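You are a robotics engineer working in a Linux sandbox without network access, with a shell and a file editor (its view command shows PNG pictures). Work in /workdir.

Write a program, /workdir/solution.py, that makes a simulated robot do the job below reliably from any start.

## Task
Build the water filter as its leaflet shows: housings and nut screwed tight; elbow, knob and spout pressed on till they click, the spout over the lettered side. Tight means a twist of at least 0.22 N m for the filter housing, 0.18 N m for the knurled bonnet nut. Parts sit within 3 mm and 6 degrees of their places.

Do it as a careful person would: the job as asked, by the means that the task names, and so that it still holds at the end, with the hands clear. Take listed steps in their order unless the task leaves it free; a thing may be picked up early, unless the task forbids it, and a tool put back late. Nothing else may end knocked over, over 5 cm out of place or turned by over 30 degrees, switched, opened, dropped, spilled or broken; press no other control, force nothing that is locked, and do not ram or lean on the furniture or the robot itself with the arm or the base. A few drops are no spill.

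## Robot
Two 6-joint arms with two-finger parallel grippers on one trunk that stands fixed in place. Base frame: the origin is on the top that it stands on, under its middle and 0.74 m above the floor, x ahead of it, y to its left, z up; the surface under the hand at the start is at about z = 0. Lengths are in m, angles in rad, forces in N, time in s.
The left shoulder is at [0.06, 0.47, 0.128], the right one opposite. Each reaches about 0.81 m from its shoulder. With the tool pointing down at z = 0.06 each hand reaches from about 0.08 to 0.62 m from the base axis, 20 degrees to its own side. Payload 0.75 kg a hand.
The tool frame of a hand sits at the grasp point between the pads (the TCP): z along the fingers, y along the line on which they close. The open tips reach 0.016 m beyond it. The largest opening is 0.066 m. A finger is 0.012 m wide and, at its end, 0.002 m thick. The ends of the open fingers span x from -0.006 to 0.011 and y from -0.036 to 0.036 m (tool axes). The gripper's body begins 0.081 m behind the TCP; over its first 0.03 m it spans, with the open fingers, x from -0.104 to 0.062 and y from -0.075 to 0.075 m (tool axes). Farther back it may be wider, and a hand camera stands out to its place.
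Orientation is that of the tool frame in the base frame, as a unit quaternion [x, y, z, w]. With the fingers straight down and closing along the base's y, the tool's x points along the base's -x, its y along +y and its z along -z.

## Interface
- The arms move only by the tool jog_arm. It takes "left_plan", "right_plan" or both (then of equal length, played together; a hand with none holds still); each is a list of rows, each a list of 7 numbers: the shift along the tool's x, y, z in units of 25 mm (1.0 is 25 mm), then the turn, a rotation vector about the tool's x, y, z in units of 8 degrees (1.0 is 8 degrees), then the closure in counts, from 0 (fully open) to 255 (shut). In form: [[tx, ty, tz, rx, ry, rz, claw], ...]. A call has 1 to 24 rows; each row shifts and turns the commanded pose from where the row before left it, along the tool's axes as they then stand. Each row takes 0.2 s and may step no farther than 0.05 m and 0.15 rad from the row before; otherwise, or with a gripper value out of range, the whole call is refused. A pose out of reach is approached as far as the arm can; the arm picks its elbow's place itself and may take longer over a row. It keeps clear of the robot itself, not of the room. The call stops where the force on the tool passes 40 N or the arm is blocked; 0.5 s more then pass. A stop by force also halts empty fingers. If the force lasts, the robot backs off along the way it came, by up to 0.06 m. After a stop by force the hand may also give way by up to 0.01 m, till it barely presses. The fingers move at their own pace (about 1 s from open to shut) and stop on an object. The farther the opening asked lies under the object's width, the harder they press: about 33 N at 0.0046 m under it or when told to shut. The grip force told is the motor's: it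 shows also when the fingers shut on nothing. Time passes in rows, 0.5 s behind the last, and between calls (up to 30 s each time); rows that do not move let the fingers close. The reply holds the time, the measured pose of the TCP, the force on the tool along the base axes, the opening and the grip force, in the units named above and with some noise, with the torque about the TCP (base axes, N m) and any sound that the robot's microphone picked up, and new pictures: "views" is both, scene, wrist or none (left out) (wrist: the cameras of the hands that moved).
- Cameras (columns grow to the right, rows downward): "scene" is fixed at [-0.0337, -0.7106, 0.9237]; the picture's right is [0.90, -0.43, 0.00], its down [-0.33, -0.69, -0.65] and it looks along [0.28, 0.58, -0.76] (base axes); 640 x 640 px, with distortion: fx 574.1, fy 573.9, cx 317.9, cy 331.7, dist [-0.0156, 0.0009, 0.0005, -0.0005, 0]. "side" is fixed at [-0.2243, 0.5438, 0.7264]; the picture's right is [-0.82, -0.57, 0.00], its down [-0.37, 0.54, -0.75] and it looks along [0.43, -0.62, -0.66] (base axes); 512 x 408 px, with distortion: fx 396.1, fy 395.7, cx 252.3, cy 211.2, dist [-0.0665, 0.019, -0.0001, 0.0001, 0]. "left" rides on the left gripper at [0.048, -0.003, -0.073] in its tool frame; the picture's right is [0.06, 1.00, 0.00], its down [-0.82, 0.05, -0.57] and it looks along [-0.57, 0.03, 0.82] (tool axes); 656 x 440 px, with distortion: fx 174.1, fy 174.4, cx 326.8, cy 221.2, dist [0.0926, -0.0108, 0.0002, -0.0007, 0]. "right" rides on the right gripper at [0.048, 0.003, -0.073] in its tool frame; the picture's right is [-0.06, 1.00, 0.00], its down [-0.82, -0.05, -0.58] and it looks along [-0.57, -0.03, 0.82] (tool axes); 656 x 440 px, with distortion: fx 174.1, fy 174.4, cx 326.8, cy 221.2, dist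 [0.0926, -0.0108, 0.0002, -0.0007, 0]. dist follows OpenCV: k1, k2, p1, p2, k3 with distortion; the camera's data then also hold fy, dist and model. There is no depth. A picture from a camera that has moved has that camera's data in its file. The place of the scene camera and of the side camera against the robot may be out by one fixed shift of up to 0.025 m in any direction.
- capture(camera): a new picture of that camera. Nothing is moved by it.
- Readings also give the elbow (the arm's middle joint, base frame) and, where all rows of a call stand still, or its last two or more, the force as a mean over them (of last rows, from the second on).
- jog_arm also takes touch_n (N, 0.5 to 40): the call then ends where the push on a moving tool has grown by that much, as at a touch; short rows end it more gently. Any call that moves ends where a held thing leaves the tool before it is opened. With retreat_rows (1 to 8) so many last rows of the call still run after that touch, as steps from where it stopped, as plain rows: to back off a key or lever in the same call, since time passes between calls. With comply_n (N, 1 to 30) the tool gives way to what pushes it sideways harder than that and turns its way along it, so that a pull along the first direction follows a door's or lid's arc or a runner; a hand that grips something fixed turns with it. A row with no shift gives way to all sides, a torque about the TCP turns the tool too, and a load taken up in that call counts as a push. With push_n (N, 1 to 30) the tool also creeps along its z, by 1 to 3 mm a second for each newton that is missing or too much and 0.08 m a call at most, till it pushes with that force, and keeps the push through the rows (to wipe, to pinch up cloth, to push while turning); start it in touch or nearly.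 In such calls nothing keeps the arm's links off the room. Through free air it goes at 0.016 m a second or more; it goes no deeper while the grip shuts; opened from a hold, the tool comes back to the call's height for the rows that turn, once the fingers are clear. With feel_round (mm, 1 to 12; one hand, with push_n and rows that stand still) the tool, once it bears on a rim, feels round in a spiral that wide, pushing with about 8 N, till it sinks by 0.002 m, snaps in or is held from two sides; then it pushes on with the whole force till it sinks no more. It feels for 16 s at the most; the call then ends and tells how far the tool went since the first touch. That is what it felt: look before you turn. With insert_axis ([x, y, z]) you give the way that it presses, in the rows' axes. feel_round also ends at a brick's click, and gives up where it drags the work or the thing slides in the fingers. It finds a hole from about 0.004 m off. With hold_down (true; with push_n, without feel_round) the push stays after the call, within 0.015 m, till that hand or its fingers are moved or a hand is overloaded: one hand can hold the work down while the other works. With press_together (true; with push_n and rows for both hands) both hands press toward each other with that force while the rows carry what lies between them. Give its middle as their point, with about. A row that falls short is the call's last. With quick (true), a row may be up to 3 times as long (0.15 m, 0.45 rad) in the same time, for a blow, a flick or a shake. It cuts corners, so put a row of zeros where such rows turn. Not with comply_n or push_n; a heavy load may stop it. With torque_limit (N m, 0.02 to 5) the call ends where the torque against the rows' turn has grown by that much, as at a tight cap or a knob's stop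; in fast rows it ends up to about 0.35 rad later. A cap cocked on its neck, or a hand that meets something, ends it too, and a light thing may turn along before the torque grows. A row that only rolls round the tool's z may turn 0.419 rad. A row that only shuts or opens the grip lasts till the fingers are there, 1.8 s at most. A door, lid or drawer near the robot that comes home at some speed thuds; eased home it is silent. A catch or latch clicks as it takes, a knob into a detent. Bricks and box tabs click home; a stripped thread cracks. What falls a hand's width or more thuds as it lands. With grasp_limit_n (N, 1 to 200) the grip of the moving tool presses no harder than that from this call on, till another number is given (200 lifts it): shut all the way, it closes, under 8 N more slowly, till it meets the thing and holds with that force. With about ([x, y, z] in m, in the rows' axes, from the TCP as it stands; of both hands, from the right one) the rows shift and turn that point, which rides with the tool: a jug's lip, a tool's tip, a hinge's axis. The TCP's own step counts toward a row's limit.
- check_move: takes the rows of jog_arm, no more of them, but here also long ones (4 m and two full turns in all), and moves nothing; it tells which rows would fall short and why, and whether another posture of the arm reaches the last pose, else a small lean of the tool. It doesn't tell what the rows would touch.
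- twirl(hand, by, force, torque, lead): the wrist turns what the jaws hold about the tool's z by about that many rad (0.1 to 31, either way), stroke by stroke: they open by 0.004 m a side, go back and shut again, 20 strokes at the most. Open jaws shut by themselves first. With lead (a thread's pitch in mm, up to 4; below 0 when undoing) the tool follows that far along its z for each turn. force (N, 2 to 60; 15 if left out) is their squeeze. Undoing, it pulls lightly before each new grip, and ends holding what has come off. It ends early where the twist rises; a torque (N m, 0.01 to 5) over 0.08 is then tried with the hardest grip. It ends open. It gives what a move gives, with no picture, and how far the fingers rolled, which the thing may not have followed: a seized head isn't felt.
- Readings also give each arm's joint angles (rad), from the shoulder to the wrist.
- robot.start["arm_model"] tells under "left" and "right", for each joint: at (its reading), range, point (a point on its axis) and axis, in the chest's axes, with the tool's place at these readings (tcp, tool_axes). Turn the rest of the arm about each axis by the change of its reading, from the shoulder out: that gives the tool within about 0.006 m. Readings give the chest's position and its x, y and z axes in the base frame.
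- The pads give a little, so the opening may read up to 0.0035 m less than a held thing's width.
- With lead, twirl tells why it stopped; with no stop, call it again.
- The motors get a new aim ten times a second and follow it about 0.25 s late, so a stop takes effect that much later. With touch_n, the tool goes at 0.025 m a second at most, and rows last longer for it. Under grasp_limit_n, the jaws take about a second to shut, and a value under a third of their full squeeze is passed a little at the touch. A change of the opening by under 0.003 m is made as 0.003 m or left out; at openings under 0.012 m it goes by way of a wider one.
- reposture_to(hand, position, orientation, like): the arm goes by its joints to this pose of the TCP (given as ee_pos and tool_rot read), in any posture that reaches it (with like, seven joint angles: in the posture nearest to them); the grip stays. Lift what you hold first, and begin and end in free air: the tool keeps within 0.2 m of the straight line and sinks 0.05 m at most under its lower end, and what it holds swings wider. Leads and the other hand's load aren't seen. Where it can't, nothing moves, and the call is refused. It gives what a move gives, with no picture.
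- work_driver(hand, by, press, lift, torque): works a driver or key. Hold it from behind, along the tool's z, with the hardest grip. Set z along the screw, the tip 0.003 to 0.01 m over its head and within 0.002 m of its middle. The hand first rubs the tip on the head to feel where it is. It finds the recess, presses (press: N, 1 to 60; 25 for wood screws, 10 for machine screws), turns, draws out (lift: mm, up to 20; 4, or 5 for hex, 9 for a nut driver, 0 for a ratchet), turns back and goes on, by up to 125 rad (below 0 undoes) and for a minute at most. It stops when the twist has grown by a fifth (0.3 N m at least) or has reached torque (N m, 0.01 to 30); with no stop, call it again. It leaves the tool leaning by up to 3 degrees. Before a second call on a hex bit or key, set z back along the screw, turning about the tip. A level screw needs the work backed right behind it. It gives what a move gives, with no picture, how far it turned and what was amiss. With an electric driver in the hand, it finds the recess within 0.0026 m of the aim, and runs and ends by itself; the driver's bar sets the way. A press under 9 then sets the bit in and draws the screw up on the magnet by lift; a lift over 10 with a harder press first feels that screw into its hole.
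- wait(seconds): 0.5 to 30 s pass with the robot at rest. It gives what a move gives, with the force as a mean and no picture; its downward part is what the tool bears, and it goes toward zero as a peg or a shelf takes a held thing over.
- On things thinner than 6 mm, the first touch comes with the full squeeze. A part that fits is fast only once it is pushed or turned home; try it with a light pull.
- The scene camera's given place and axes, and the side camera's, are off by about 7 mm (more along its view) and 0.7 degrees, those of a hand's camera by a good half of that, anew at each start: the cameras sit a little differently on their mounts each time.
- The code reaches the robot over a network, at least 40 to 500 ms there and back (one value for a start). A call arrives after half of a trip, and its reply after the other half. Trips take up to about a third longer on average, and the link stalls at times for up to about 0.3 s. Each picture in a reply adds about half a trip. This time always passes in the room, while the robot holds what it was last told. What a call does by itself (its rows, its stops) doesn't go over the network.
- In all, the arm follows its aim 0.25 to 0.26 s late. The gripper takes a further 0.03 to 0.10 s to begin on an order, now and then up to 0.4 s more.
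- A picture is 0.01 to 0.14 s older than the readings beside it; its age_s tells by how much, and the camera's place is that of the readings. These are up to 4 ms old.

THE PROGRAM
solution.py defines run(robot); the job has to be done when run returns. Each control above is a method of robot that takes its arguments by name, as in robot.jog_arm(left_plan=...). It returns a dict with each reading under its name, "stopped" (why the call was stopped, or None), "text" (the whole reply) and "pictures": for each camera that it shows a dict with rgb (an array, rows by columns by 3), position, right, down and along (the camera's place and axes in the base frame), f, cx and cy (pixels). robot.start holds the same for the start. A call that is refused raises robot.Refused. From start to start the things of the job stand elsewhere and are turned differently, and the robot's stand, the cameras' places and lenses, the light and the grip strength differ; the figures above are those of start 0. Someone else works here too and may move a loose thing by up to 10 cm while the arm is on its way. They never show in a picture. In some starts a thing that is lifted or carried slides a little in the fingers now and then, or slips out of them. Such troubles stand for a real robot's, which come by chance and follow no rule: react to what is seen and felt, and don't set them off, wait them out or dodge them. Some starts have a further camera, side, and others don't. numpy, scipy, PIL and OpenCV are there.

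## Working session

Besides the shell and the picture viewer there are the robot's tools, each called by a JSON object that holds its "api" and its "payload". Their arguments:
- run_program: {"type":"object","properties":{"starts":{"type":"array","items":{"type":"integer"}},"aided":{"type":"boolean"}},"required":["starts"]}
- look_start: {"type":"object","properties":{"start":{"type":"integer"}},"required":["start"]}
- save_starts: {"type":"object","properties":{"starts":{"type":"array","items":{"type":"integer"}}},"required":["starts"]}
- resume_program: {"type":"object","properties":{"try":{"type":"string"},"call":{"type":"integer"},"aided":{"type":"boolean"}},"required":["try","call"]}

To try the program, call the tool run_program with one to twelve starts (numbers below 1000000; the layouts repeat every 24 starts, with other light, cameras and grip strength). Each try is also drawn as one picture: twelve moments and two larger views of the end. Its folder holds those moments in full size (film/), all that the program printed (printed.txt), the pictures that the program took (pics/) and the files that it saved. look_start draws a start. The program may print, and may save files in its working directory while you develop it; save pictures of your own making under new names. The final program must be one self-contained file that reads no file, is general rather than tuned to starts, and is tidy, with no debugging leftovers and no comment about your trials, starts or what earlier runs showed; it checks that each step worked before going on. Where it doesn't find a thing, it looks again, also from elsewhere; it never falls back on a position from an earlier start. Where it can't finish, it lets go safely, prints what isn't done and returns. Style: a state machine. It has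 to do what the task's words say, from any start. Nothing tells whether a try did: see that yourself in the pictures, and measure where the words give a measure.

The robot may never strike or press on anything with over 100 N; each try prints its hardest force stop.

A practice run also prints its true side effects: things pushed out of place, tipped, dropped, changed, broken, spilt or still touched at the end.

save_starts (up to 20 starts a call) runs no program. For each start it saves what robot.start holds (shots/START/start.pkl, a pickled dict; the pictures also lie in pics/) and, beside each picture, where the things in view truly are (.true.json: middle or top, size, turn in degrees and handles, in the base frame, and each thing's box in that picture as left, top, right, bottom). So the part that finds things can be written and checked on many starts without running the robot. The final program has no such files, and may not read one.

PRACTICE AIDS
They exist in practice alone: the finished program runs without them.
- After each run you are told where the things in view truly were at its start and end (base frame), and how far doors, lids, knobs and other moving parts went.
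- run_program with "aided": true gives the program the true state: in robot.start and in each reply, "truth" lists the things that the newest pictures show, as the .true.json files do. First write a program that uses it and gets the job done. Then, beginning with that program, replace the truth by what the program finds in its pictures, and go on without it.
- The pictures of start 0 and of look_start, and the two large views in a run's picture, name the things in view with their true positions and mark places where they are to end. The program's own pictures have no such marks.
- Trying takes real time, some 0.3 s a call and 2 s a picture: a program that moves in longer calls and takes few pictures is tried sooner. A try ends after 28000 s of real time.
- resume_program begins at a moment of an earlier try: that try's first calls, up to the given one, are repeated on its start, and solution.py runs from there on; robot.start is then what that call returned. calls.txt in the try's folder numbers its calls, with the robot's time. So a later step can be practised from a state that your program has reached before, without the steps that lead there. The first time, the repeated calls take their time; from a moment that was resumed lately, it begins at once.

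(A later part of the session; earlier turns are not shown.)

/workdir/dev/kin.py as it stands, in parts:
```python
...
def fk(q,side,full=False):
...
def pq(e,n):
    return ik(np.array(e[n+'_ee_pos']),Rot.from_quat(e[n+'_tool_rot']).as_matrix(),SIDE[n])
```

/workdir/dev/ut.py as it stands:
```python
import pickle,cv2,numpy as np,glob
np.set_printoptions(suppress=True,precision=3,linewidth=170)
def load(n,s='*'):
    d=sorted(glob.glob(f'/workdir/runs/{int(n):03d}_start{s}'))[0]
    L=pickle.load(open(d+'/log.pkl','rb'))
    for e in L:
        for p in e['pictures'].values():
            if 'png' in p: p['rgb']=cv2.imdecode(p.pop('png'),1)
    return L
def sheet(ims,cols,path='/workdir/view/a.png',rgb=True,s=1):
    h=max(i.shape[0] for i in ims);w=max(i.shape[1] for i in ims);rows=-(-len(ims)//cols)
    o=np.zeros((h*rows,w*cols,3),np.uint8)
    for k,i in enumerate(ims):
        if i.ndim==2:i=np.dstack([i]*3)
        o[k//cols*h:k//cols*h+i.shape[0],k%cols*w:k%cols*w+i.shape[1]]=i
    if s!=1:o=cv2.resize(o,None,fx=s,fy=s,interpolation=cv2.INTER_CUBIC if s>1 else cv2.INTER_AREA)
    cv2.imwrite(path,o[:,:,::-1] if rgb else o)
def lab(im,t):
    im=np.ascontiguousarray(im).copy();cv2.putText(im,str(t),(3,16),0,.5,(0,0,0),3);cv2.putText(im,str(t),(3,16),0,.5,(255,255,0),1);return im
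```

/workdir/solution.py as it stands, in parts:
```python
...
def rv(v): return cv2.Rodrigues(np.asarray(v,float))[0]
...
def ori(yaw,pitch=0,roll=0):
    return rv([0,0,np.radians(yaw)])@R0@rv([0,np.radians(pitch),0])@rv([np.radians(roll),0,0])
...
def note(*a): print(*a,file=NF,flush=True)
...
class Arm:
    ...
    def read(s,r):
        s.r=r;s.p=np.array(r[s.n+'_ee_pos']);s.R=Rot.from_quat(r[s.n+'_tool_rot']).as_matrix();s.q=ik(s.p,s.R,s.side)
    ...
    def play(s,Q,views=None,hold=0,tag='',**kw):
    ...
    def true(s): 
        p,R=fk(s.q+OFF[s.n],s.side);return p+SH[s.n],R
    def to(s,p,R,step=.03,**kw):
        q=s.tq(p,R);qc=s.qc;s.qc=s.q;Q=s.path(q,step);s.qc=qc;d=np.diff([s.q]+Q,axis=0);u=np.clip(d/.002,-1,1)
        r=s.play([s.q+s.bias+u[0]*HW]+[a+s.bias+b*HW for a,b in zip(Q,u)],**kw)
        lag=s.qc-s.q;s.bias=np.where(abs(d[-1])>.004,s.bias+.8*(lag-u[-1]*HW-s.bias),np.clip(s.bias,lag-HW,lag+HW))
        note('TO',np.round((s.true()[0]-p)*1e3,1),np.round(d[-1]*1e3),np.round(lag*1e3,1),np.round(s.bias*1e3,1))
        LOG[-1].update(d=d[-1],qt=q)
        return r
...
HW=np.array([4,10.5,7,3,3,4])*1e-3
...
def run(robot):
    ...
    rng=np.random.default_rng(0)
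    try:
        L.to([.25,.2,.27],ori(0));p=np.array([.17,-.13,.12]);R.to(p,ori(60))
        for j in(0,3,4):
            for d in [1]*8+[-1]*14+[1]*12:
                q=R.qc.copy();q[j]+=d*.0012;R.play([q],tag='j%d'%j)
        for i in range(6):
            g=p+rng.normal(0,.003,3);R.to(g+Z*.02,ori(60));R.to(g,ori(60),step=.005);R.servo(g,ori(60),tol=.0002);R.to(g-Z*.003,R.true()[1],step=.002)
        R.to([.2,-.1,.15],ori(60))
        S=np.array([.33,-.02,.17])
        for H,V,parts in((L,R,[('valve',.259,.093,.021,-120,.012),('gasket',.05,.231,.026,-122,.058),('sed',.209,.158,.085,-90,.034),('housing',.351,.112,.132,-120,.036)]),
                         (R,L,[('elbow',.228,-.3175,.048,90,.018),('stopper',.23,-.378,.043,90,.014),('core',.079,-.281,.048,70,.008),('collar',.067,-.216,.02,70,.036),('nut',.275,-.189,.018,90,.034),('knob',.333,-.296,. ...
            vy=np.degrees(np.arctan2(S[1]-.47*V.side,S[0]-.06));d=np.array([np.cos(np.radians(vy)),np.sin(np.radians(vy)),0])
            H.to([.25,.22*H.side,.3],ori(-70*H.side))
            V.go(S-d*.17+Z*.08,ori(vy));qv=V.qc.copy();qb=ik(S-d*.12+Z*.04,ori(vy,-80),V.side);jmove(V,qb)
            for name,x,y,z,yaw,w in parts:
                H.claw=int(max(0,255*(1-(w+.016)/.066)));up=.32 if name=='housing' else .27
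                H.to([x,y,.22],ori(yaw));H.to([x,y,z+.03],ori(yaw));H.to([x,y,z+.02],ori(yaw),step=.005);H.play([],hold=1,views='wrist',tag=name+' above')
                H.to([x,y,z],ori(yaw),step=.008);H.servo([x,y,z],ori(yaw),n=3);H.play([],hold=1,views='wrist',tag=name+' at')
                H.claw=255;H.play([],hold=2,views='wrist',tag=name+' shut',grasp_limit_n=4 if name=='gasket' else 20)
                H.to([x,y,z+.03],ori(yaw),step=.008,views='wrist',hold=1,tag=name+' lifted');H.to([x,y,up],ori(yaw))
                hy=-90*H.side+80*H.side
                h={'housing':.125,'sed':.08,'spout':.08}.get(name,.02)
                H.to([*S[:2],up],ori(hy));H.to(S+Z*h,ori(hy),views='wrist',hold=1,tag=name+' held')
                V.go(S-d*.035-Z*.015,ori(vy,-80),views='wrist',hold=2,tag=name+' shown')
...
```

```bash
cd /workdir/dev; python3 -c "
from ut import *; from kin import *
np.set_printoptions(precision=1,linewidth=250)
L=load(7)
for j in(0,3,4):
    k=[i for i,e in enumerate(L) if e['tag']=='j%d'%j];e0=L[k[0]-1];q0=pq(e0,'right');J=fk(q0,-1,True)[2][:3,j]
    m=np.array([(np.array(L[i]['right_ee_pos'])-e0['right_ee_pos']) for i in k]);a=m@J/(J@J)
    print(j,'pos',a*1e3);print('lag',(np.array([L[i]['qc'][j] for i in k])-q0[j]-a)*1e3);print('other',np.linalg.norm(m-a[:,None]*J,axis=1)*1e3)
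" | tr -s ' '; grep -E "^TO|SERVO" ../runs/007_start0/notes.txt | tr -s ' '
```

```text
0 pos [-0.4 0. 0. -0.7 -0.7 2.5 2.5 2.5 2.5 2.5 2.4 2.4 2.4 2.4 2.4 2.4 0.9 0.6 -0.9 -2.3 -3.7 -4. -4. -4. -4.2 -4.2 -4.1 -4.1 -4.1 -1.7 -1.7 -0.7 1.2 3.4]
lag [ 0. 0.9 2.1 4. 5.2 3.2 4.4 5.6 4.4 3.2 2.1 0.9 -0.3 -1.5 -2.7 -3.9 -3.6 -4.5 -4.2 -4. -3.8 -4.8 -3.6 -2.4 -0.9 0.3 1.4 2.6 3.8 2.5 3.7 4. 3.3 2.3]
other [0.7 1.8 1.8 3.3 3.4 3.5 3.5 3.5 3.5 3.5 3.5 3.5 3.5 3.5 3.5 3.5 3.4 3.4 3.3 3.3 3.4 3.4 3.4 3.4 3.4 3.4 4. 4. 4. 4.2 4.2 4.2 4.4 4.5]
3 pos [ 0. 0. 3.2 3.2 3.2 6.6 6.6 6.8 6.8 6.8 6.8 6.8 5.6 5.6 5.6 5.6 5.6 6.1 -1.5 -3.5 -3.5 -3. -3. -2.5 -2.5 -2.5 -2.5 0.9 0.9 0.9 0.8 0.8 0.8 0.8]
lag [ 6.4 7.6 5.6 6.8 8. 5.9 7.1 8. 6.8 5.6 4.4 3.2 3.2 2. 0.8 -0.4 -1.6 -3.3 3.1 4. 2.8 1.1 2.3 3. 4.2 5.4 6.6 4.3 5.5 6.7 8.1 9.3 10.5 11.7]
other [0. 0. 0.2 0.2 0.2 0.2 0.2 0.5 0.5 0.5 0.5 0.5 0.5 0.5 0.5 0.5 0.5 0.7 0.8 0.9 0.9 0.9 0.9 0.9 0.9 0.9 0.9 0.6 0.6 0.6 0.5 0.5 0.5 0.5]
4 pos [ 0. 0. 0. 2.3 2.3 2.3 4.9 4.9 4.9 5.3 5.3 5.3 5.3 5.3 5.2 5.2 5.2 5.1 5.1 -2.6 -2.6 -2.5 -2.5 -2.5 -2.5 -2.5 2.2 2.2 2.2 2.2 2.2 2.2 2.2 3.3]
lag [ 0.7 1.9 3.1 1.9 3.1 4.3 3. 4.2 3. 1.3 0.1 -1.1 -2.3 -3.5 -4.5 -5.7 -6.9 -8. -9.2 -2.7 -3.9 -5.2 -4. -2.8 -1.6 -0.4 -3.9 -2.7 -1.5 -0.3 0.9 2.1 3.3 3.4]
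other [0. 0. 0. 1.2 1.2 1.2 1.2 1.2 1.2 1.1 1.1 1.1 1.1 1.1 1.1 1.1 1.1 1. 1. 1.4 1.4 1.5 1.5 1.5 1.5 1.5 1.1 1.1 1.1 1.1 1.1 1.1 1.1 1.2]
TO [-1.5 1.8 1.5] [ 32. -81. 98. -6. -16. 28.] [ 4.5 -1.9 2.5 -3.1 -4.9 5.6] [ 0.4 6.9 -3.6 -0.1 -1.5 1.3]
TO [-0.6 -0.1 -0.8] [ 41. 4. 32. -3. -35. -73.] [ -1.5 5.1 11. 4.6 -10.1 -8.2] [-4.4 -4.3 3.2 1.6 -5.7 -3.4]
TO [ 3.4 -0.5 -1.1] [-13. -30. -56. 5. 71. -4.] [ -2.2 -14.1 -8.6 10.6 7.4 -3.7] [ 0.6 -3.8 -0.7 6.4 2.4 -3.4]
TO [-0.3 -0.6 -0.3] [ 2. 6. 10. 2. -14. 1.] [ 3. 8.1 3.6 9.7 0.5 -3.1] [ 0.6 -2.7 -2.9 6.7 3.3 -3.4]
SERVO [0.62, 0.67, 0.94, 1.05, 0.49, 0.75, 0.66]
TO [-0.3 0.8 0.2] [-2. 0. 0. 0. -1. -2.] [ -6.1 -0.5 -1.4 9. -0.7 -11.1] [-2.1 -2.7 -2.9 6.2 -2. -7.1]
TO [-1. 0.3 0.1] [ -5. -24. -47. 5. 78. -2.] [-10.7 -7.8 -16.2 11.9 10.4 -8.4] [-5.8 1.6 -7.9 8.4 5.5 -7.1]
TO [0.6 0.4 1.1] [ -1. 6. 7. 1. -11. 1.] [-7.8 10.5 5. 11.8 -3.5 -4.8] [-5.8 0.3 -3.1 8.8 0.7 -7.1]
SERVO [0.73, 1.13, 1.27, 0.43, 0.85, 0.67, 0.24]
TO [ 0.4 0.5 -0.6] [-0. 1. 3. 0. -4. -0.] [-5.9 3.2 2.9 8. -0.4 -7.4] [-5.8 0.3 -3.1 8.2 -2.2 -7.1]
TO [ 1. 0.6 -0.4] [ 1. -9. -60. -11. 65. -8.] [ -3.3 -12.5 -8.7 7.2 3.2 -5.4] [-5.8 -1.5 -2. 9.8 -0.3 -2.5]
TO [ 0.6 -0.8 -1.9] [ 0. 5. 11. 1. -16. 1.] [-2.3 6.4 1.6 9. -0.5 -3.1] [-5.8 -3.6 -4.7 9.8 2. -2.5]
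SERVO [0.94, 0.6, 0.62, 1.87, 2.26, 0.53, 1.76]
TO [1.3 0.1 0.9] [ 5. 1. -2. 0. 0. 5.] [ 4. 5.2 -9.8 5.9 1. -0.9] [-1.1 -3.6 -4.7 8.9 -0.6 -4.4]
TO [-1. 1.9 0. ] [ 21. -47. -26. -2. 75. 2.] [ -3. -15.5 -9.8 8.8 7. -8.7] [-5.9 -4.7 -3.2 8.9 3.1 -4.7]
TO [ 0.9 -0.7 0.7] [ -1. 4. 9. 1. -12. -2.] [-3.5 6.3 5.5 6.3 -4.4 -2.3] [-5.9 -4.3 -1.8 8.9 -0.5 -4.7]
SERVO [1.11, 0.58, 1.28, 0.52, 0.03]
TO [-0.2 -0.7 -0.3] [ 0. 1. 3. 0. -4. -0.] [-5.6 5.3 1.9 8.6 -1.5 -4.8] [-5.9 -4.3 -1.8 8.5 0.1 -4.7]
TO [ 1.7 -0.5 1.6] [ 17. -16. -49. -14. 69. 20.] [ 2.9 -11.9 -6.7 5.7 0.3 3. ] [-2.1 -2. -0.1 8.7 -2.1 -1.7]
TO [ 0.1 -0.4 -0.3] [ 1. 5. 9. 0. -14. 1.] [ 0.8 9.4 4.5 8.1 -3.1 -4.4] [-2.1 -1.3 -2. 8.7 -0.5 -1.7]
SERVO [0.39, 0.82, 1.03, 0.57, 1.05, 1.4, 1.04]
TO [-0.7 -0.5 -0.4] [ 1. -2. 5. -0. -3. 1.] [ 0.2 -10.5 1.7 7.4 -0.2 -0.1] [-2.1 -1.3 -4.6 10.4 1. -1.7]
TO [-0. -0.3 -0.4] [-15. -22. -65. 1. 92. -21.] [ -4.2 -6.3 -19.7 8.4 14.4 -5. ] [ -0.5 3.1 -11.1 10.4 9.4 -1.2]
TO [0.3 0.7 0.3] [ 0. 7. 9. -1. -14. 0.] [3.1 9.3 2.4 4.5 0.5 0.2] [-0.5 -0.3 -5.9 7.5 4.7 -1.2]
SERVO [0.78, 0.37, 0.48, 0.48, 0.25, 0.25, 0.25]
TO [0.1 0.2 1.5] [ 0. 1. 4. 0. -5. 0.] [-0.2 5.8 5.2 7.5 -5. -0.9] [-0.5 -0.3 -2.6 7.5 -1. -1.2]
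TO [ 0.7 -0.3 -1.7] [ -24. 48. -120. -2. 67. -27.] [ -1.1 6.5 -10.6 1.4 2.7 -3.1] [ 2.2 -3.3 -3.4 4.4 -0.4 0.5]
TO [2.1 1.4 0.8] [ 4. -2. -7. -0. 10. 126.] [-4.9 -3.1 -8.5 2.1 1.5 1.4] [-0.9 6.9 -1.9 -0.1 -1.5 -1.8]
TO [-1.2 -0.5 -3.3] [-16. 51. -38. 0. -13. 88.] [ -2.6 15.1 -16.5 1.8 0.8 6.1] [ 0.9 5. -8. -0.1 2.7 1.3]
TO [ 0.9 -0. -0.9] [ 0. 38. 42. -0. -81. 1.] [-1.3 11.2 2.6 2.4 -2.4 -1.7] [ 0.9 1.6 -5.1 -0.1 1.1 1.3]
TO [ 0.1 -0.8 1. ] [ -2. 6. 8. 1. -15. -2.] [ -1.7 8.8 10.9 3.1 -12.5 -1.6] [ 0.9 -1.1 2.1 0.1 -7.4 1.3]
TO [ 0.8 0. -0.4] [ 0. 10. 9. -0. -20. 0.] [ 0.1 7.4 11.1 -1. -11.1 -4.3] [ 0.9 -2.7 3.7 0.1 -8. -0.3]
SERVO [0.76, 0.28]
TO [ 0. 0.8 -1.6] [ -0. -12. -11. 1. 21. -1.] [ -0.2 -13.9 -8.2 -0.2 -0.9 2.1] [ 0.9 -3.3 -0.2 -0.3 -4.9 -0.3]
TO [ 1.1 -0.7 -1.5] [ -0. 19. -121. -1. 102. 1.] [ -0.8 6.7 -11.7 -1.8 6.4 -0.2] [ 0.9 -3.7 -3.8 -0.3 1.7 -0.3]
```

```bash
cd /workdir; python3 - <<'E'
r=open('solution.py').read()
a=r.index("        for j in(0,3,4):");b=r.index("        R.to([.2,-.1,.15],ori(60))")
r=r[:a]+'''        for i in range(8): R.play([],hold=1,tag='still')
        for i in range(6):
            g=p+rng.normal(0,.02,3);R.to(g+Z*.03,ori(60));R.to(g+Z*.015,ori(60),step=.005);errs=[]
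            for k in range(8):
                e=(g-R.true()[0]);errs.append(np.round(e[:2]@rv(Z*R.q[0])[:2,:2]*1e3,1).tolist());e[2]=-.002
                J=fk(R.q,R.side,True)[2];d=np.linalg.solve(J,np.r_[e*[.8,.8,1],0,0,0]);q=R.qc+d
                if abs(d[0])>.0007:
                    want=R.q[0]+d[0]+R.bias[0]+np.sign(d[0])*.003
                    if (want-q[0])*d[0]>0: q[5]+=want-q[0];q[0]=want
                R.play([q],tag='stair');lag=R.qc-R.q;R.bias=np.clip(R.bias,lag-HW,lag+HW)
            note('STAIR',errs)
'''+r[b:]
r=r.replace("            vy=np.degrees(","            S=np.array([.25,.06,.14] if H is L else [.2,-.12,.17])\n            vy=np.degrees(").replace("up=.32 if name=='housing' else .27","up=.27")
open('solution.py','w').write(r)
E
```

```text
(no output)
```

{"api": "run_program", "payload": {"starts": [0], "aided": true}}

```text
start 0: the program ran to its end; ended at 552 s after 342 calls; force stops 1, the hardest at 49 N; side effects: none; picture: runs/008_start0/film.png
truly, at the start (base frame, m): filter base middle [0.171, -0.049, 0.028], turned -89.0 degrees; green check valve middle [0.259, 0.093, 0.006], turned -91.0 degrees; red gasket middle [0.05, 0.231, 0.014], turned -122.0 degrees; pleated sediment cartridge middle [0.209, 0.158, 0.043], turned -92.0 degrees; cartridge stopper middle [0.23, -0.378, 0.024], turned -88.0 degrees; red gasket middle [0.001, 0.153, 0.014], turned -122.0 degrees; carbon cartridge middle [0.28, 0.258, 0.043], turned -109.0 degrees; cartridge stopper middle [0.232, -0.428, 0.024], turned -88.0 degrees; brass valve core middle [0.079, -0.281, 0.023], turned -123.0 degrees; spout collar middle [0.067, -0.216, 0.008], turned -100.0 degrees; inlet elbow middle [0.228, -0.31, 0.029], turned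 -88.0 degrees; filter housing middle [0.351, 0.112, 0.065], turned -89.0 degrees; filter housing middle [0.419, 0.234, 0.065], turned -118.0 degrees; knurled bonnet nut middle [0.275, -0.189, 0.007], turned -106.0 degrees; blue tap knob middle [0.333, -0.296, 0.012], turned -80.0 degrees; gooseneck spout middle [0.212, -0.483, 0.072], turned -88.0 degrees
truly, at the end (base frame, m): filter base middle [0.171, -0.049, 0.028], turned -89.0 degrees; green check valve middle [0.26, 0.096, 0.006], turned -90.0 degrees; red gasket middle [0.206, 0.161, 0.003], turned -88.0 degrees; pleated sediment cartridge middle [0.207, 0.158, 0.043], turned -93.0 degrees; cartridge stopper middle [0.228, -0.377, 0.024], turned -98.0 degrees; red gasket middle [0.001, 0.153, 0.014], turned -121.0 degrees; carbon cartridge middle [0.279, 0.271, 0.043], turned -115.0 degrees; cartridge stopper middle [0.229, -0.428, 0.024], turned -90.0 degrees; brass valve core middle [0.08, -0.281, 0.023], turned -123.0 degrees; spout collar middle [0.068, -0.215, 0.008], turned -98.0 degrees; inlet elbow middle [0.228, -0.305, 0.029], turned -77.0 degrees; filter housing middle [0.285, 0.171, 0.029], turned -141.0 degrees; filter housing middle [0.419, 0.234, 0.065], turned -118.0 degrees; knurled bonnet nut middle [0.276, -0.189, 0.007], turned -105.0 degrees; blue tap knob middle [0.333, -0.296, 0.012], turned -82.0 degrees; gooseneck spout middle [0.204, -0.483, 0.072], turned -88.0 degrees
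STOP stopped in row 2 (left hand): the held thing left the tool; the commanded pose is now the measured one
STOP stopped in row 6 (left hand): the held thing left the tool; the commanded pose is now the measured one
STOP stopped in row 5 (left hand): the held thing left the tool; the commanded pose is now the measured one
STOP stopped in row 5 (right hand): the force on the tool passed its limit at 49 N (the readings are from after the stop); the commanded pose is now the measured one
```

```bash
cd /workdir; ls; ls dev; wc -l dev/*.py solution.py; cat dev/kin.py; cat dev/ut.py
```

```text
dev
pics
runs
shots
solution.py
start0
view
c1.py
c2.py
c3.py
cam0.py
ef.py
k1.py
kin.py
mont.py
poses0.pkl
poses24.pkl
poses48.pkl
poses72.pkl
stat.py
ut.py
x0.py
x1.py
   49 dev/c1.py
    9 dev/c2.py
   28 dev/c3.py
   18 dev/cam0.py
   88 dev/ef.py
   32 dev/k1.py
   34 dev/kin.py
   10 dev/mont.py
   28 dev/stat.py
   19 dev/ut.py
   39 dev/x0.py
   71 dev/x1.py
  149 solution.py
  574 total
import numpy as np
from scipy.spatial.transform import Rotation as Rot
import cv2
X,Y,Z=np.eye(3)
def rv(v): return cv2.Rodrigues(np.asarray(v,float))[0]
def lg(R): return Rot.from_matrix(R).as_rotvec()
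R0=np.diag([-1.,1,-1])
def ori(yaw,pitch=0,roll=0):
    return rv([0,0,np.radians(yaw)])@R0@rv([0,np.radians(pitch),0])@rv([np.radians(roll),0,0])
UA=np.array([.05955,0,.3]);FA=.3;HA=.19973
SIDE={'left':1,'right':-1}
def fk(q,side,full=False):
    R=rv(Z*q[0]);p0=np.array([.06,.47*side,.128]);ax=[Z,R[:,1],R[:,1]]
    R=R@rv(Y*q[1]);p1=p0+R@UA
    R=R@rv(Y*q[2]);p2=p1+R[:,2]*FA;ax.append(R[:,2])
    R=R@rv(Z*q[3]);ax.append(R[:,1]);R=R@rv(Y*q[4]);ax.append(R[:,2]);R=R@rv(Z*q[5]);p=p2+R[:,2]*HA
    if full:
        ax=np.array(ax);pts=np.array([p0,p0,p1,p2,p2,p2])
        return p,R,np.hstack([np.cross(ax,p-pts),ax]).T,pts
    return p,R
def wrap(a): return (a+np.pi)%(2*np.pi)-np.pi
def ik(p,R,side):
    w=p-R[:,2]*HA-[.06,.47*side,.128]
    q0=np.arctan2(w[1],w[0]);r=np.hypot(w[0],w[1]);d=np.linalg.norm(w);U=np.linalg.norm(UA);off=np.arctan2(UA[0],UA[2])
    c=(d*d-U*U-FA*FA)/(2*U*FA)
    if abs(c)>1: return None
    e=np.arccos(c);q1=np.arctan2(r,w[2])-np.arctan2(FA*np.sin(e),U+FA*c)-off;q2=e+off
    M=(rv(Z*q0)@rv(Y*(q1+q2))).T@R
    g=1 if M[0,2]>=0 else -1
    return np.array([q0,q1,q2,np.arctan2(g*M[1,2],g*M[0,2]),g*np.arccos(np.clip(M[2,2],-1,1)),np.arctan2(g*M[2,1],-g*M[2,0])])
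def jq(e,n):
    s=SIDE[n];return np.array(e[n+'_joint angles'])[[0,1,3,4,5,6]]*[-s,1,1,-s,1,-s]
def pq(e,n):
    return ik(np.array(e[n+'_ee_pos']),Rot.from_quat(e[n+'_tool_rot']).as_matrix(),SIDE[n])
import pickle,cv2,numpy as np,glob
np.set_printoptions(suppress=True,precision=3,linewidth=170)
def load(n,s='*'):
    d=sorted(glob.glob(f'/workdir/runs/{int(n):03d}_start{s}'))[0]
    L=pickle.load(open(d+'/log.pkl','rb'))
    for e in L:
        for p in e['pictures'].values():
            if 'png' in p: p['rgb']=cv2.imdecode(p.pop('png'),1)
    return L
def sheet(ims,cols,path='/workdir/view/a.png',rgb=True,s=1):
    h=max(i.shape[0] for i in ims);w=max(i.shape[1] for i in ims);rows=-(-len(ims)//cols)
    o=np.zeros((h*rows,w*cols,3),np.uint8)
    for k,i in enumerate(ims):
        if i.ndim==2:i=np.dstack([i]*3)
        o[k//cols*h:k//cols*h+i.shape[0],k%cols*w:k%cols*w+i.shape[1]]=i
    if s!=1:o=cv2.resize(o,None,fx=s,fy=s,interpolation=cv2.INTER_CUBIC if s>1 else cv2.INTER_AREA)
    cv2.imwrite(path,o[:,:,::-1] if rgb else o)
def lab(im,t):
    im=np.ascontiguousarray(im).copy();cv2.putText(im,str(t),(3,16),0,.5,(0,0,0),3);cv2.putText(im,str(t),(3,16),0,.5,(255,255,0),1);return im
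```

```bash
cd /workdir; cat dev/x1.py; cat dev/cam0.py; cat dev/ef.py
```

```text
import pickle,time
LOG=[];NF=open('notes.txt','w')
np.set_printoptions(suppress=True,linewidth=200)
def note(*a): print(*a,file=NF,flush=True)
def log(tag,r,**kw):
    d={k:v for k,v in r.items() if k not in('pictures',)}
    d['pictures']={c:dict(p) for c,p in r.get('pictures',{}).items()}
    for p in d['pictures'].values(): p['png']=cv2.imencode('.png',p.pop('rgb'))[1]
    d['tag']=tag; d.update(kw); LOG.append(d)
def save(): pickle.dump(LOG,open('log.pkl','wb'))
LO=np.array([-3,-1.78,.25,-3,-1.8,-3]);HI=np.array([3,1.2,3.05,3,2.17,3])
class Arm:
    def __init__(s,robot,n):
        s.robot=robot;s.n=n;s.side=SIDE[n];s.read(robot.start);s.qc=s.q.copy();s.claw=0
    def read(s,r):
        s.r=r;s.p=np.array(r[s.n+'_ee_pos']);s.R=Rot.from_quat(r[s.n+'_tool_rot']).as_matrix();s.q=ik(s.p,s.R,s.side)
    def path(s,q1,step=.035):
        p0,Ra=fk(s.qc,s.side);p1,Rb=fk(q1,s.side)
        n=int(max(1,np.ceil(np.linalg.norm(p1-p0)/step)))
        while True:
            Q=[]
            for i in range(1,n+1):
                u=i/n;z=Ra[:,2]*(1-u)+Rb[:,2]*u;z/=np.linalg.norm(z);x=np.cross([.3,1,.1],z);x/=np.linalg.norm(x)
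                q=ik(p0+(p1-p0)*u,np.c_[x,np.cross(z,x),z],s.side);q[5]=s.qc[5]*(1-u)+q1[5]*u;Q.append(q)
            Rs=[Ra]+[fk(q,s.side)[1] for q in Q]
            if max(np.linalg.norm(lg(a.T@b)) for a,b in zip(Rs,Rs[1:]))<.125:return Q
            n+=1
    def play(s,Q,views=None,hold=0,tag='',**kw):
        rows=[];p,R=fk(s.qc,s.side)
        for q in Q:
            p1,R1=fk(q,s.side);rows.append([*(R.T@(p1-p)/.025),*(lg(R.T@R1)/np.radians(8)),s.claw]);p,R=p1,R1
        rows+=[[0]*6+[s.claw]]*hold
        rows=[[float(v) for v in r] for r in rows]
        if Q:s.qc=Q[-1].copy()
        while rows:
            a=dict(kw);a[s.n+'_plan']=rows[:24];rows=rows[24:]
            if views and not rows:a['views']=views
            t=time.time();r=s.robot.jog_arm(**a);s.read(r);log(tag,r,arm=s.n,qc=s.qc.copy())
            if r['stopped']:print('STOP',r['stopped']);s.qc=s.q.copy();break
            if 'out of reach' in r['text']: print(r['text']);raise RuntimeError('reach')
        note(len(LOG)-1,s.n,tag,'t',r['t'],'cmd',np.round(p*1e3,1),'err',np.round((s.p-p)*1e3,1),np.round((s.qc-s.q)*1e3,1),'F',r[s.n+'_wrist_force'],r[s.n+'_wrist_torque'],'gap',r[s.n+'_finger_gap'],r[s.n+'_finger_force'])
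        return r
    def go(s,p,R,step=.035,**kw):
        q=ik(np.array(p,float),R,s.side)
        if q is None or (q<LO).any() or (q>HI).any(): print('unreachable',p,q);return
        return s.play(s.path(q,step),**kw)


    bias=np.zeros(6);dr=np.zeros(6)
    def tq(s,p,R): return ik(np.array(p,float)-SH[s.n],R,s.side)-OFF[s.n]
    def true(s): 
        p,R=fk(s.q+OFF[s.n],s.side);return p+SH[s.n],R
    def to(s,p,R,step=.03,**kw):
        q=s.tq(p,R);qc=s.qc;s.qc=s.q;Q=s.path(q,step);s.qc=qc;d=np.diff([s.q]+Q,axis=0);u=np.clip(d/.002,-1,1)
        r=s.play([s.q+s.bias+u[0]*HW]+[a+s.bias+b*HW for a,b in zip(Q,u)],**kw)
        lag=s.qc-s.q;s.bias=np.where(abs(d[-1])>.004,s.bias+.8*(lag-u[-1]*HW-s.bias),np.clip(s.bias,lag-HW,lag+HW))
        note('TO',np.round((s.true()[0]-p)*1e3,1),np.round(d[-1]*1e3),np.round(lag*1e3,1),np.round(s.bias*1e3,1))
        LOG[-1].update(d=d[-1],qt=q)
        return r
    def servo(s,p,R,tol=.0003,n=6):
        errs=[]
        for i in range(n+1):
            e=(p-s.true()[0])[:2];errs.append(round(float(np.linalg.norm(e)*1e3),2))
            if errs[-1]<tol*1e3 or i==n:break
            J=fk(s.q,s.side,True)[2];d=np.zeros(6);d[3:5]=np.linalg.solve(J[:2,3:5],e)
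            s.play([np.where(abs(d)>.0008,s.q+d+s.bias+np.sign(d)*HW,s.qc)],tag='servo')
            e=(p-s.true()[0])[:2];d2=np.zeros(6);d2[3:5]=np.linalg.solve(J[:2,3:5],e);s.bias=s.bias+np.where(abs(d)>.0008,.6*d2,0)
        note('SERVO',errs)
HW=np.array([4,10.5,7,3,3,4])*1e-3
OFF={'right':np.array([-11,-12.5,6,24.2,-5.5,55.6])*1e-3,'left':np.array([-18.6,-2.7,-1.8,28.8,-16.5,-37.8])*1e-3}
SH={'right':np.array([-.002,0,0]),'left':np.zeros(3)}
from ut import *; from kin import *
class Cam:
    def __init__(s,p):
        s.rgb=p['rgb'];s.p=np.array(p['position'],float);U,_,V=np.linalg.svd(np.c_[p['right'],p['down'],p['along']]);s.R=U@V
        s.f=np.array([p['f'],p['fy']]);s.c=np.array([p['cx'],p['cy']]);s.d=np.array(p['dist'])
    def pix(s,C):
        x=C[...,:2]/np.maximum(C[...,2:],1e-6);r2=np.minimum((x*x).sum(-1),6);k1,k2,p1,p2,k3=s.d;a,b=x[...,0],x[...,1]
        g=1+r2*(k1+r2*(k2+r2*k3))
        return np.stack([a*g+2*p1*a*b+p2*(r2+2*a*a),b*g+p1*(r2+2*b*b)+2*p2*a*b],-1)*s.f+s.c
    def proj(s,P): return s.pix((np.asarray(P)-s.p)@s.R)
    def ray(s,uv):
        K=np.array([[s.f[0],0,s.c[0]],[0,s.f[1],s.c[1]],[0,0,1]])
        x=cv2.undistortPointsIter(np.array(uv,float).reshape(-1,1,2),K,s.d,None,None,(3,50,1e-8)).reshape(-1,2)
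        return np.c_[x,np.ones(len(x))]
    def plane(s,o,ex,ey,w,h,res):
        u,v=np.meshgrid((np.arange(w)-w//2)*res,(np.arange(h)-h//2)*res)
        m=s.proj(np.array(o)+u[...,None]*ex+v[...,None]*ey).astype(np.float32)
        return cv2.remap(s.rgb,m,None,cv2.INTER_CUBIC)
from cam0 import *
from scipy.ndimage import map_coordinates
class Lathe:
    def __init__(s,prof,at=(0,0,0),R=np.eye(3)):
        s.pr=np.array(prof,float)*1e-3;s.o=np.array(at,float)*1e-3;s.R=R
    def edges(s,eye,spec=None):
        e=(eye-s.o)@s.R;P=[];T=[];N=[];I=[];pr=s.pr
        d=np.diff(pr,axis=0);nn=np.c_[d[:,1],-d[:,0]]/np.linalg.norm(d,axis=1)[:,None]
        for i,(r,z) in enumerate(pr):
            if r<1e-4:continue
            n=nn[max(i-1,0)]+nn[min(i,len(nn)-1)];n=n/np.linalg.norm(n)
            if i==0:n=np.array([.7,.7])
            a=np.linspace(0,2*np.pi,24,endpoint=False);c,sn=np.cos(a),np.sin(a);o=np.ones_like(a)
            P.append(np.c_[r*c,r*sn,z*o]);T.append(np.c_[-sn,c,0*o]);N.append(np.c_[n[0]*c,n[0]*sn,n[1]*o]);I.append(o*i)
        for i,n in enumerate(nn):
            if n[0]<.9:continue
            k=np.clip((pr[i]@n-e[2]*n[1])/(n[0]*np.hypot(*e[:2])),-1,1)
            for sg in(-1,1):
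                a=np.arctan2(e[1],e[0])+sg*np.arccos(k);u=np.linspace(.15,.85,5)[:,None];m=pr[i]+u*d[i];M=np.array([[np.cos(a),np.sin(a),0],[0,0,1]])
                P.append(m@M);T.append(np.tile(d[i]@M/np.linalg.norm(d[i]),(5,1)));N.append(np.tile(n@M*(1 if k<.95 else -1),(5,1)));I.append(np.full(5,50+i))
        P,T,N,I=map(np.concatenate,(P,T,N,I))
        return P@s.R.T+s.o,T@s.R.T,N@s.R.T,I
    def hides(s,P,eye):
        P=(P-s.o)@s.R;D=(eye-s.o)@s.R-P;out=np.zeros(len(P),bool)
        with np.errstate(all='ignore'):
          for (r0,z0),(r1,z1) in zip(s.pr,s.pr[1:]):
            if abs(z1-z0)<1e-7:
                t=(z0-P[:,2])/D[:,2];r=np.hypot(*(P[:,:2]+t[:,None]*D[:,:2]).T);out|=(t>0)&(t<1)&((r-r0)*(r-r1)<0)
            else:
                k=(r1-r0)/(z1-z0);r=r0+k*(P[:,2]-z0);dr=k*D[:,2]
                a=(D[:,:2]**2).sum(1)-dr*dr;b=(P[:,:2]*D[:,:2]).sum(1)-r*dr;c=(P[:,:2]**2).sum(1)-r*r;q=np.sqrt(b*b-a*c)
                for t in((-b-q)/a,(-b+q)/a):
                    z=P[:,2]+t*D[:,2];out|=(t>0)&(t<1)&((z-z0)*(z-z1)<0)
        return out
class Slab:
    def __init__(s,a,b,r,z0,z1): s.a,s.b,s.r,s.z0,s.z1=np.array([a,b,r,z0,z1])*1e-3
    def edges(s,eye):
        P=[];N=[];I=[]
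        for k in range(4):
            n=np.round([np.cos(k*np.pi/2),np.sin(k*np.pi/2)]);t=np.array([-n[1],n[0]]);d,h=(s.a,s.b) if k%2==0 else(s.b,s.a)
            for u in np.linspace(-1,1,14 if k%2==0 else 44):P.append(n*d+t*u*(h-s.r));N.append(n);I.append(k)
            for a in(.4,.785,1.17):
                m=n*np.cos(a)+t*np.sin(a);P.append(n*(d-s.r)+t*(h-s.r)+m*s.r);N.append(m);I.append(4)
        P,N,I=map(np.array,(P,N,I));o=np.ones(len(P));T=np.c_[-N[:,1],N[:,0],0*o]
        return np.r_[np.c_[P,o*s.z1],np.c_[P,o*s.z0]],np.r_[T,T],np.r_[np.c_[N,o],np.c_[N,o]]*.7,np.r_[I,I+10]
    def hides(s,P,eye):
        D=eye-P
        with np.errstate(all='ignore'):
            a=([-s.a,-s.b,s.z0]-P)/D;b=([s.a,s.b,s.z1]-P)/D
        return np.maximum(np.minimum(a,b).max(1),0)<np.maximum(a,b).min(1)
def visible(solids,eye):
    E=[s.edges(eye) for s in solids]
    P,T,N=[np.concatenate([e[k] for e in E]) for k in range(3)];I=np.concatenate([e[3]+100*k for k,e in enumerate(E)])
    Q=P+N*3e-4;ok=np.ones(len(P),bool)
    for s in solids: ok[ok]=~s.hides(Q[ok],eye)
    return P,T,I,ok
def prep(c):
    lab_=cv2.cvtColor(c.rgb.astype(np.float32)/255,cv2.COLOR_RGB2Lab)*np.float32([1,1.5,1.5]);c.lab=cv2.GaussianBlur(lab_,(0,0),.6)
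def tensor(c,sig,tau=2.):
    l=cv2.GaussianBlur(c.lab,(0,0),.7);gx=cv2.Sobel(l,-1,1,0)/8;gy=cv2.Sobel(l,-1,0,1)/8
    a,b,d=(gx*gx).sum(2),(gx*gy).sum(2),(gy*gy).sum(2);w=c.free/(a+d+tau*tau)
    return cv2.GaussianBlur(np.dstack([(a-d)*w,2*b*w]),(0,0),sig)
def normals(c,P,T):
    uv=c.proj(P);t=(c.proj(P+T*1e-4)-uv);t/=np.linalg.norm(t,axis=1)[:,None]+1e-12
    ok=((P-c.p)@c.R[:,2]>.02)&(uv>4).all(1)&(uv<[651,435]).all(1)
    k=np.clip(np.round(uv).astype(int),0,[655,439]);ok&=c.free[k[:,1],k[:,0]]>0
    return uv,np.c_[-t[:,1],t[:,0]],ok
def search(c,uv,n,R):
    s=np.arange(-R-1,R+1.01,.5);t=np.c_[n[:,1],-n[:,0]]
    pr=sum(cv2.remap(c.lab,(uv[:,None]+s[None,:,None]*n[:,None]+k*t[:,None]).astype(np.float32),None,cv2.INTER_CUBIC,borderMode=cv2.BORDER_REPLICATE) for k in(-1.2,0,1.2))/3
    g=np.linalg.norm(pr[:,2:]-pr[:,:-2],axis=2);s=s[2:-2];a,b,d=g[:,:-2],g[:,1:-1],g[:,2:]
    pk=(b>=a)&(b>d)&(b>.8);pos=s+.25*(a-d)/np.minimum(a-2*b+d,-1e-6)
    sc=np.where(pk,b/(b+4)*np.exp(-.5*(s/(R*.5))**2),0);j=sc.argmax(1);i=np.arange(len(j));st=np.where(sc[i,j]>0,b[i,j],0)
    return np.where(st>0,pos[i,j],0),st
def draw(c,uv,ok,s=2,col=(255,0,0)):
    im=cv2.resize(c.rgb,None,fx=s,fy=s,interpolation=cv2.INTER_CUBIC)
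    for u in uv[ok]:cv2.circle(im,tuple(np.round((u+.5)*s*16-8).astype(int)),16,col,-1,cv2.LINE_AA,4)
    return im
def freemask(cams):
    m=np.percentile(np.array([c.rgb.max(2) for c in cams]),60,axis=0)<118
    m=cv2.morphologyEx(m.astype(np.uint8),cv2.MORPH_OPEN,np.ones((3,3)));m[:150]=0
    return (1-cv2.dilate(m,np.ones((7,7)))).astype(np.float32)
G0=dict(top=30,cr=10.5,xi=-134,x1=-76,x2=9,xv=74,xs=130,rb=23,zb=44,rs=5.1,zs=56,ri=11,hi=6.55,zi=54,rv=11.5,hv=7.9,zv=52,ro=10.5,ho=6.7,zo=46)
def base(g):
    t=g['top'];S=[Slab(155,45,g['cr'],3,t)]
    for k in('x1','x2'):S.append(Lathe([(g['rb'],t),(g['rb'],g['zb']),(g['rs'],g['zb']),(g['rs'],g['zs']),(0,g['zs'])],(g[k],0,0)))
    for k,x in(('i','xi'),('v','xv'),('o','xs')):S.append(Lathe([(g['r'+k],t),(g['r'+k],g['z'+k]),(g['h'+k],g['z'+k]),(0,g['z'+k])],(g[x],0,0)))
    return S
```

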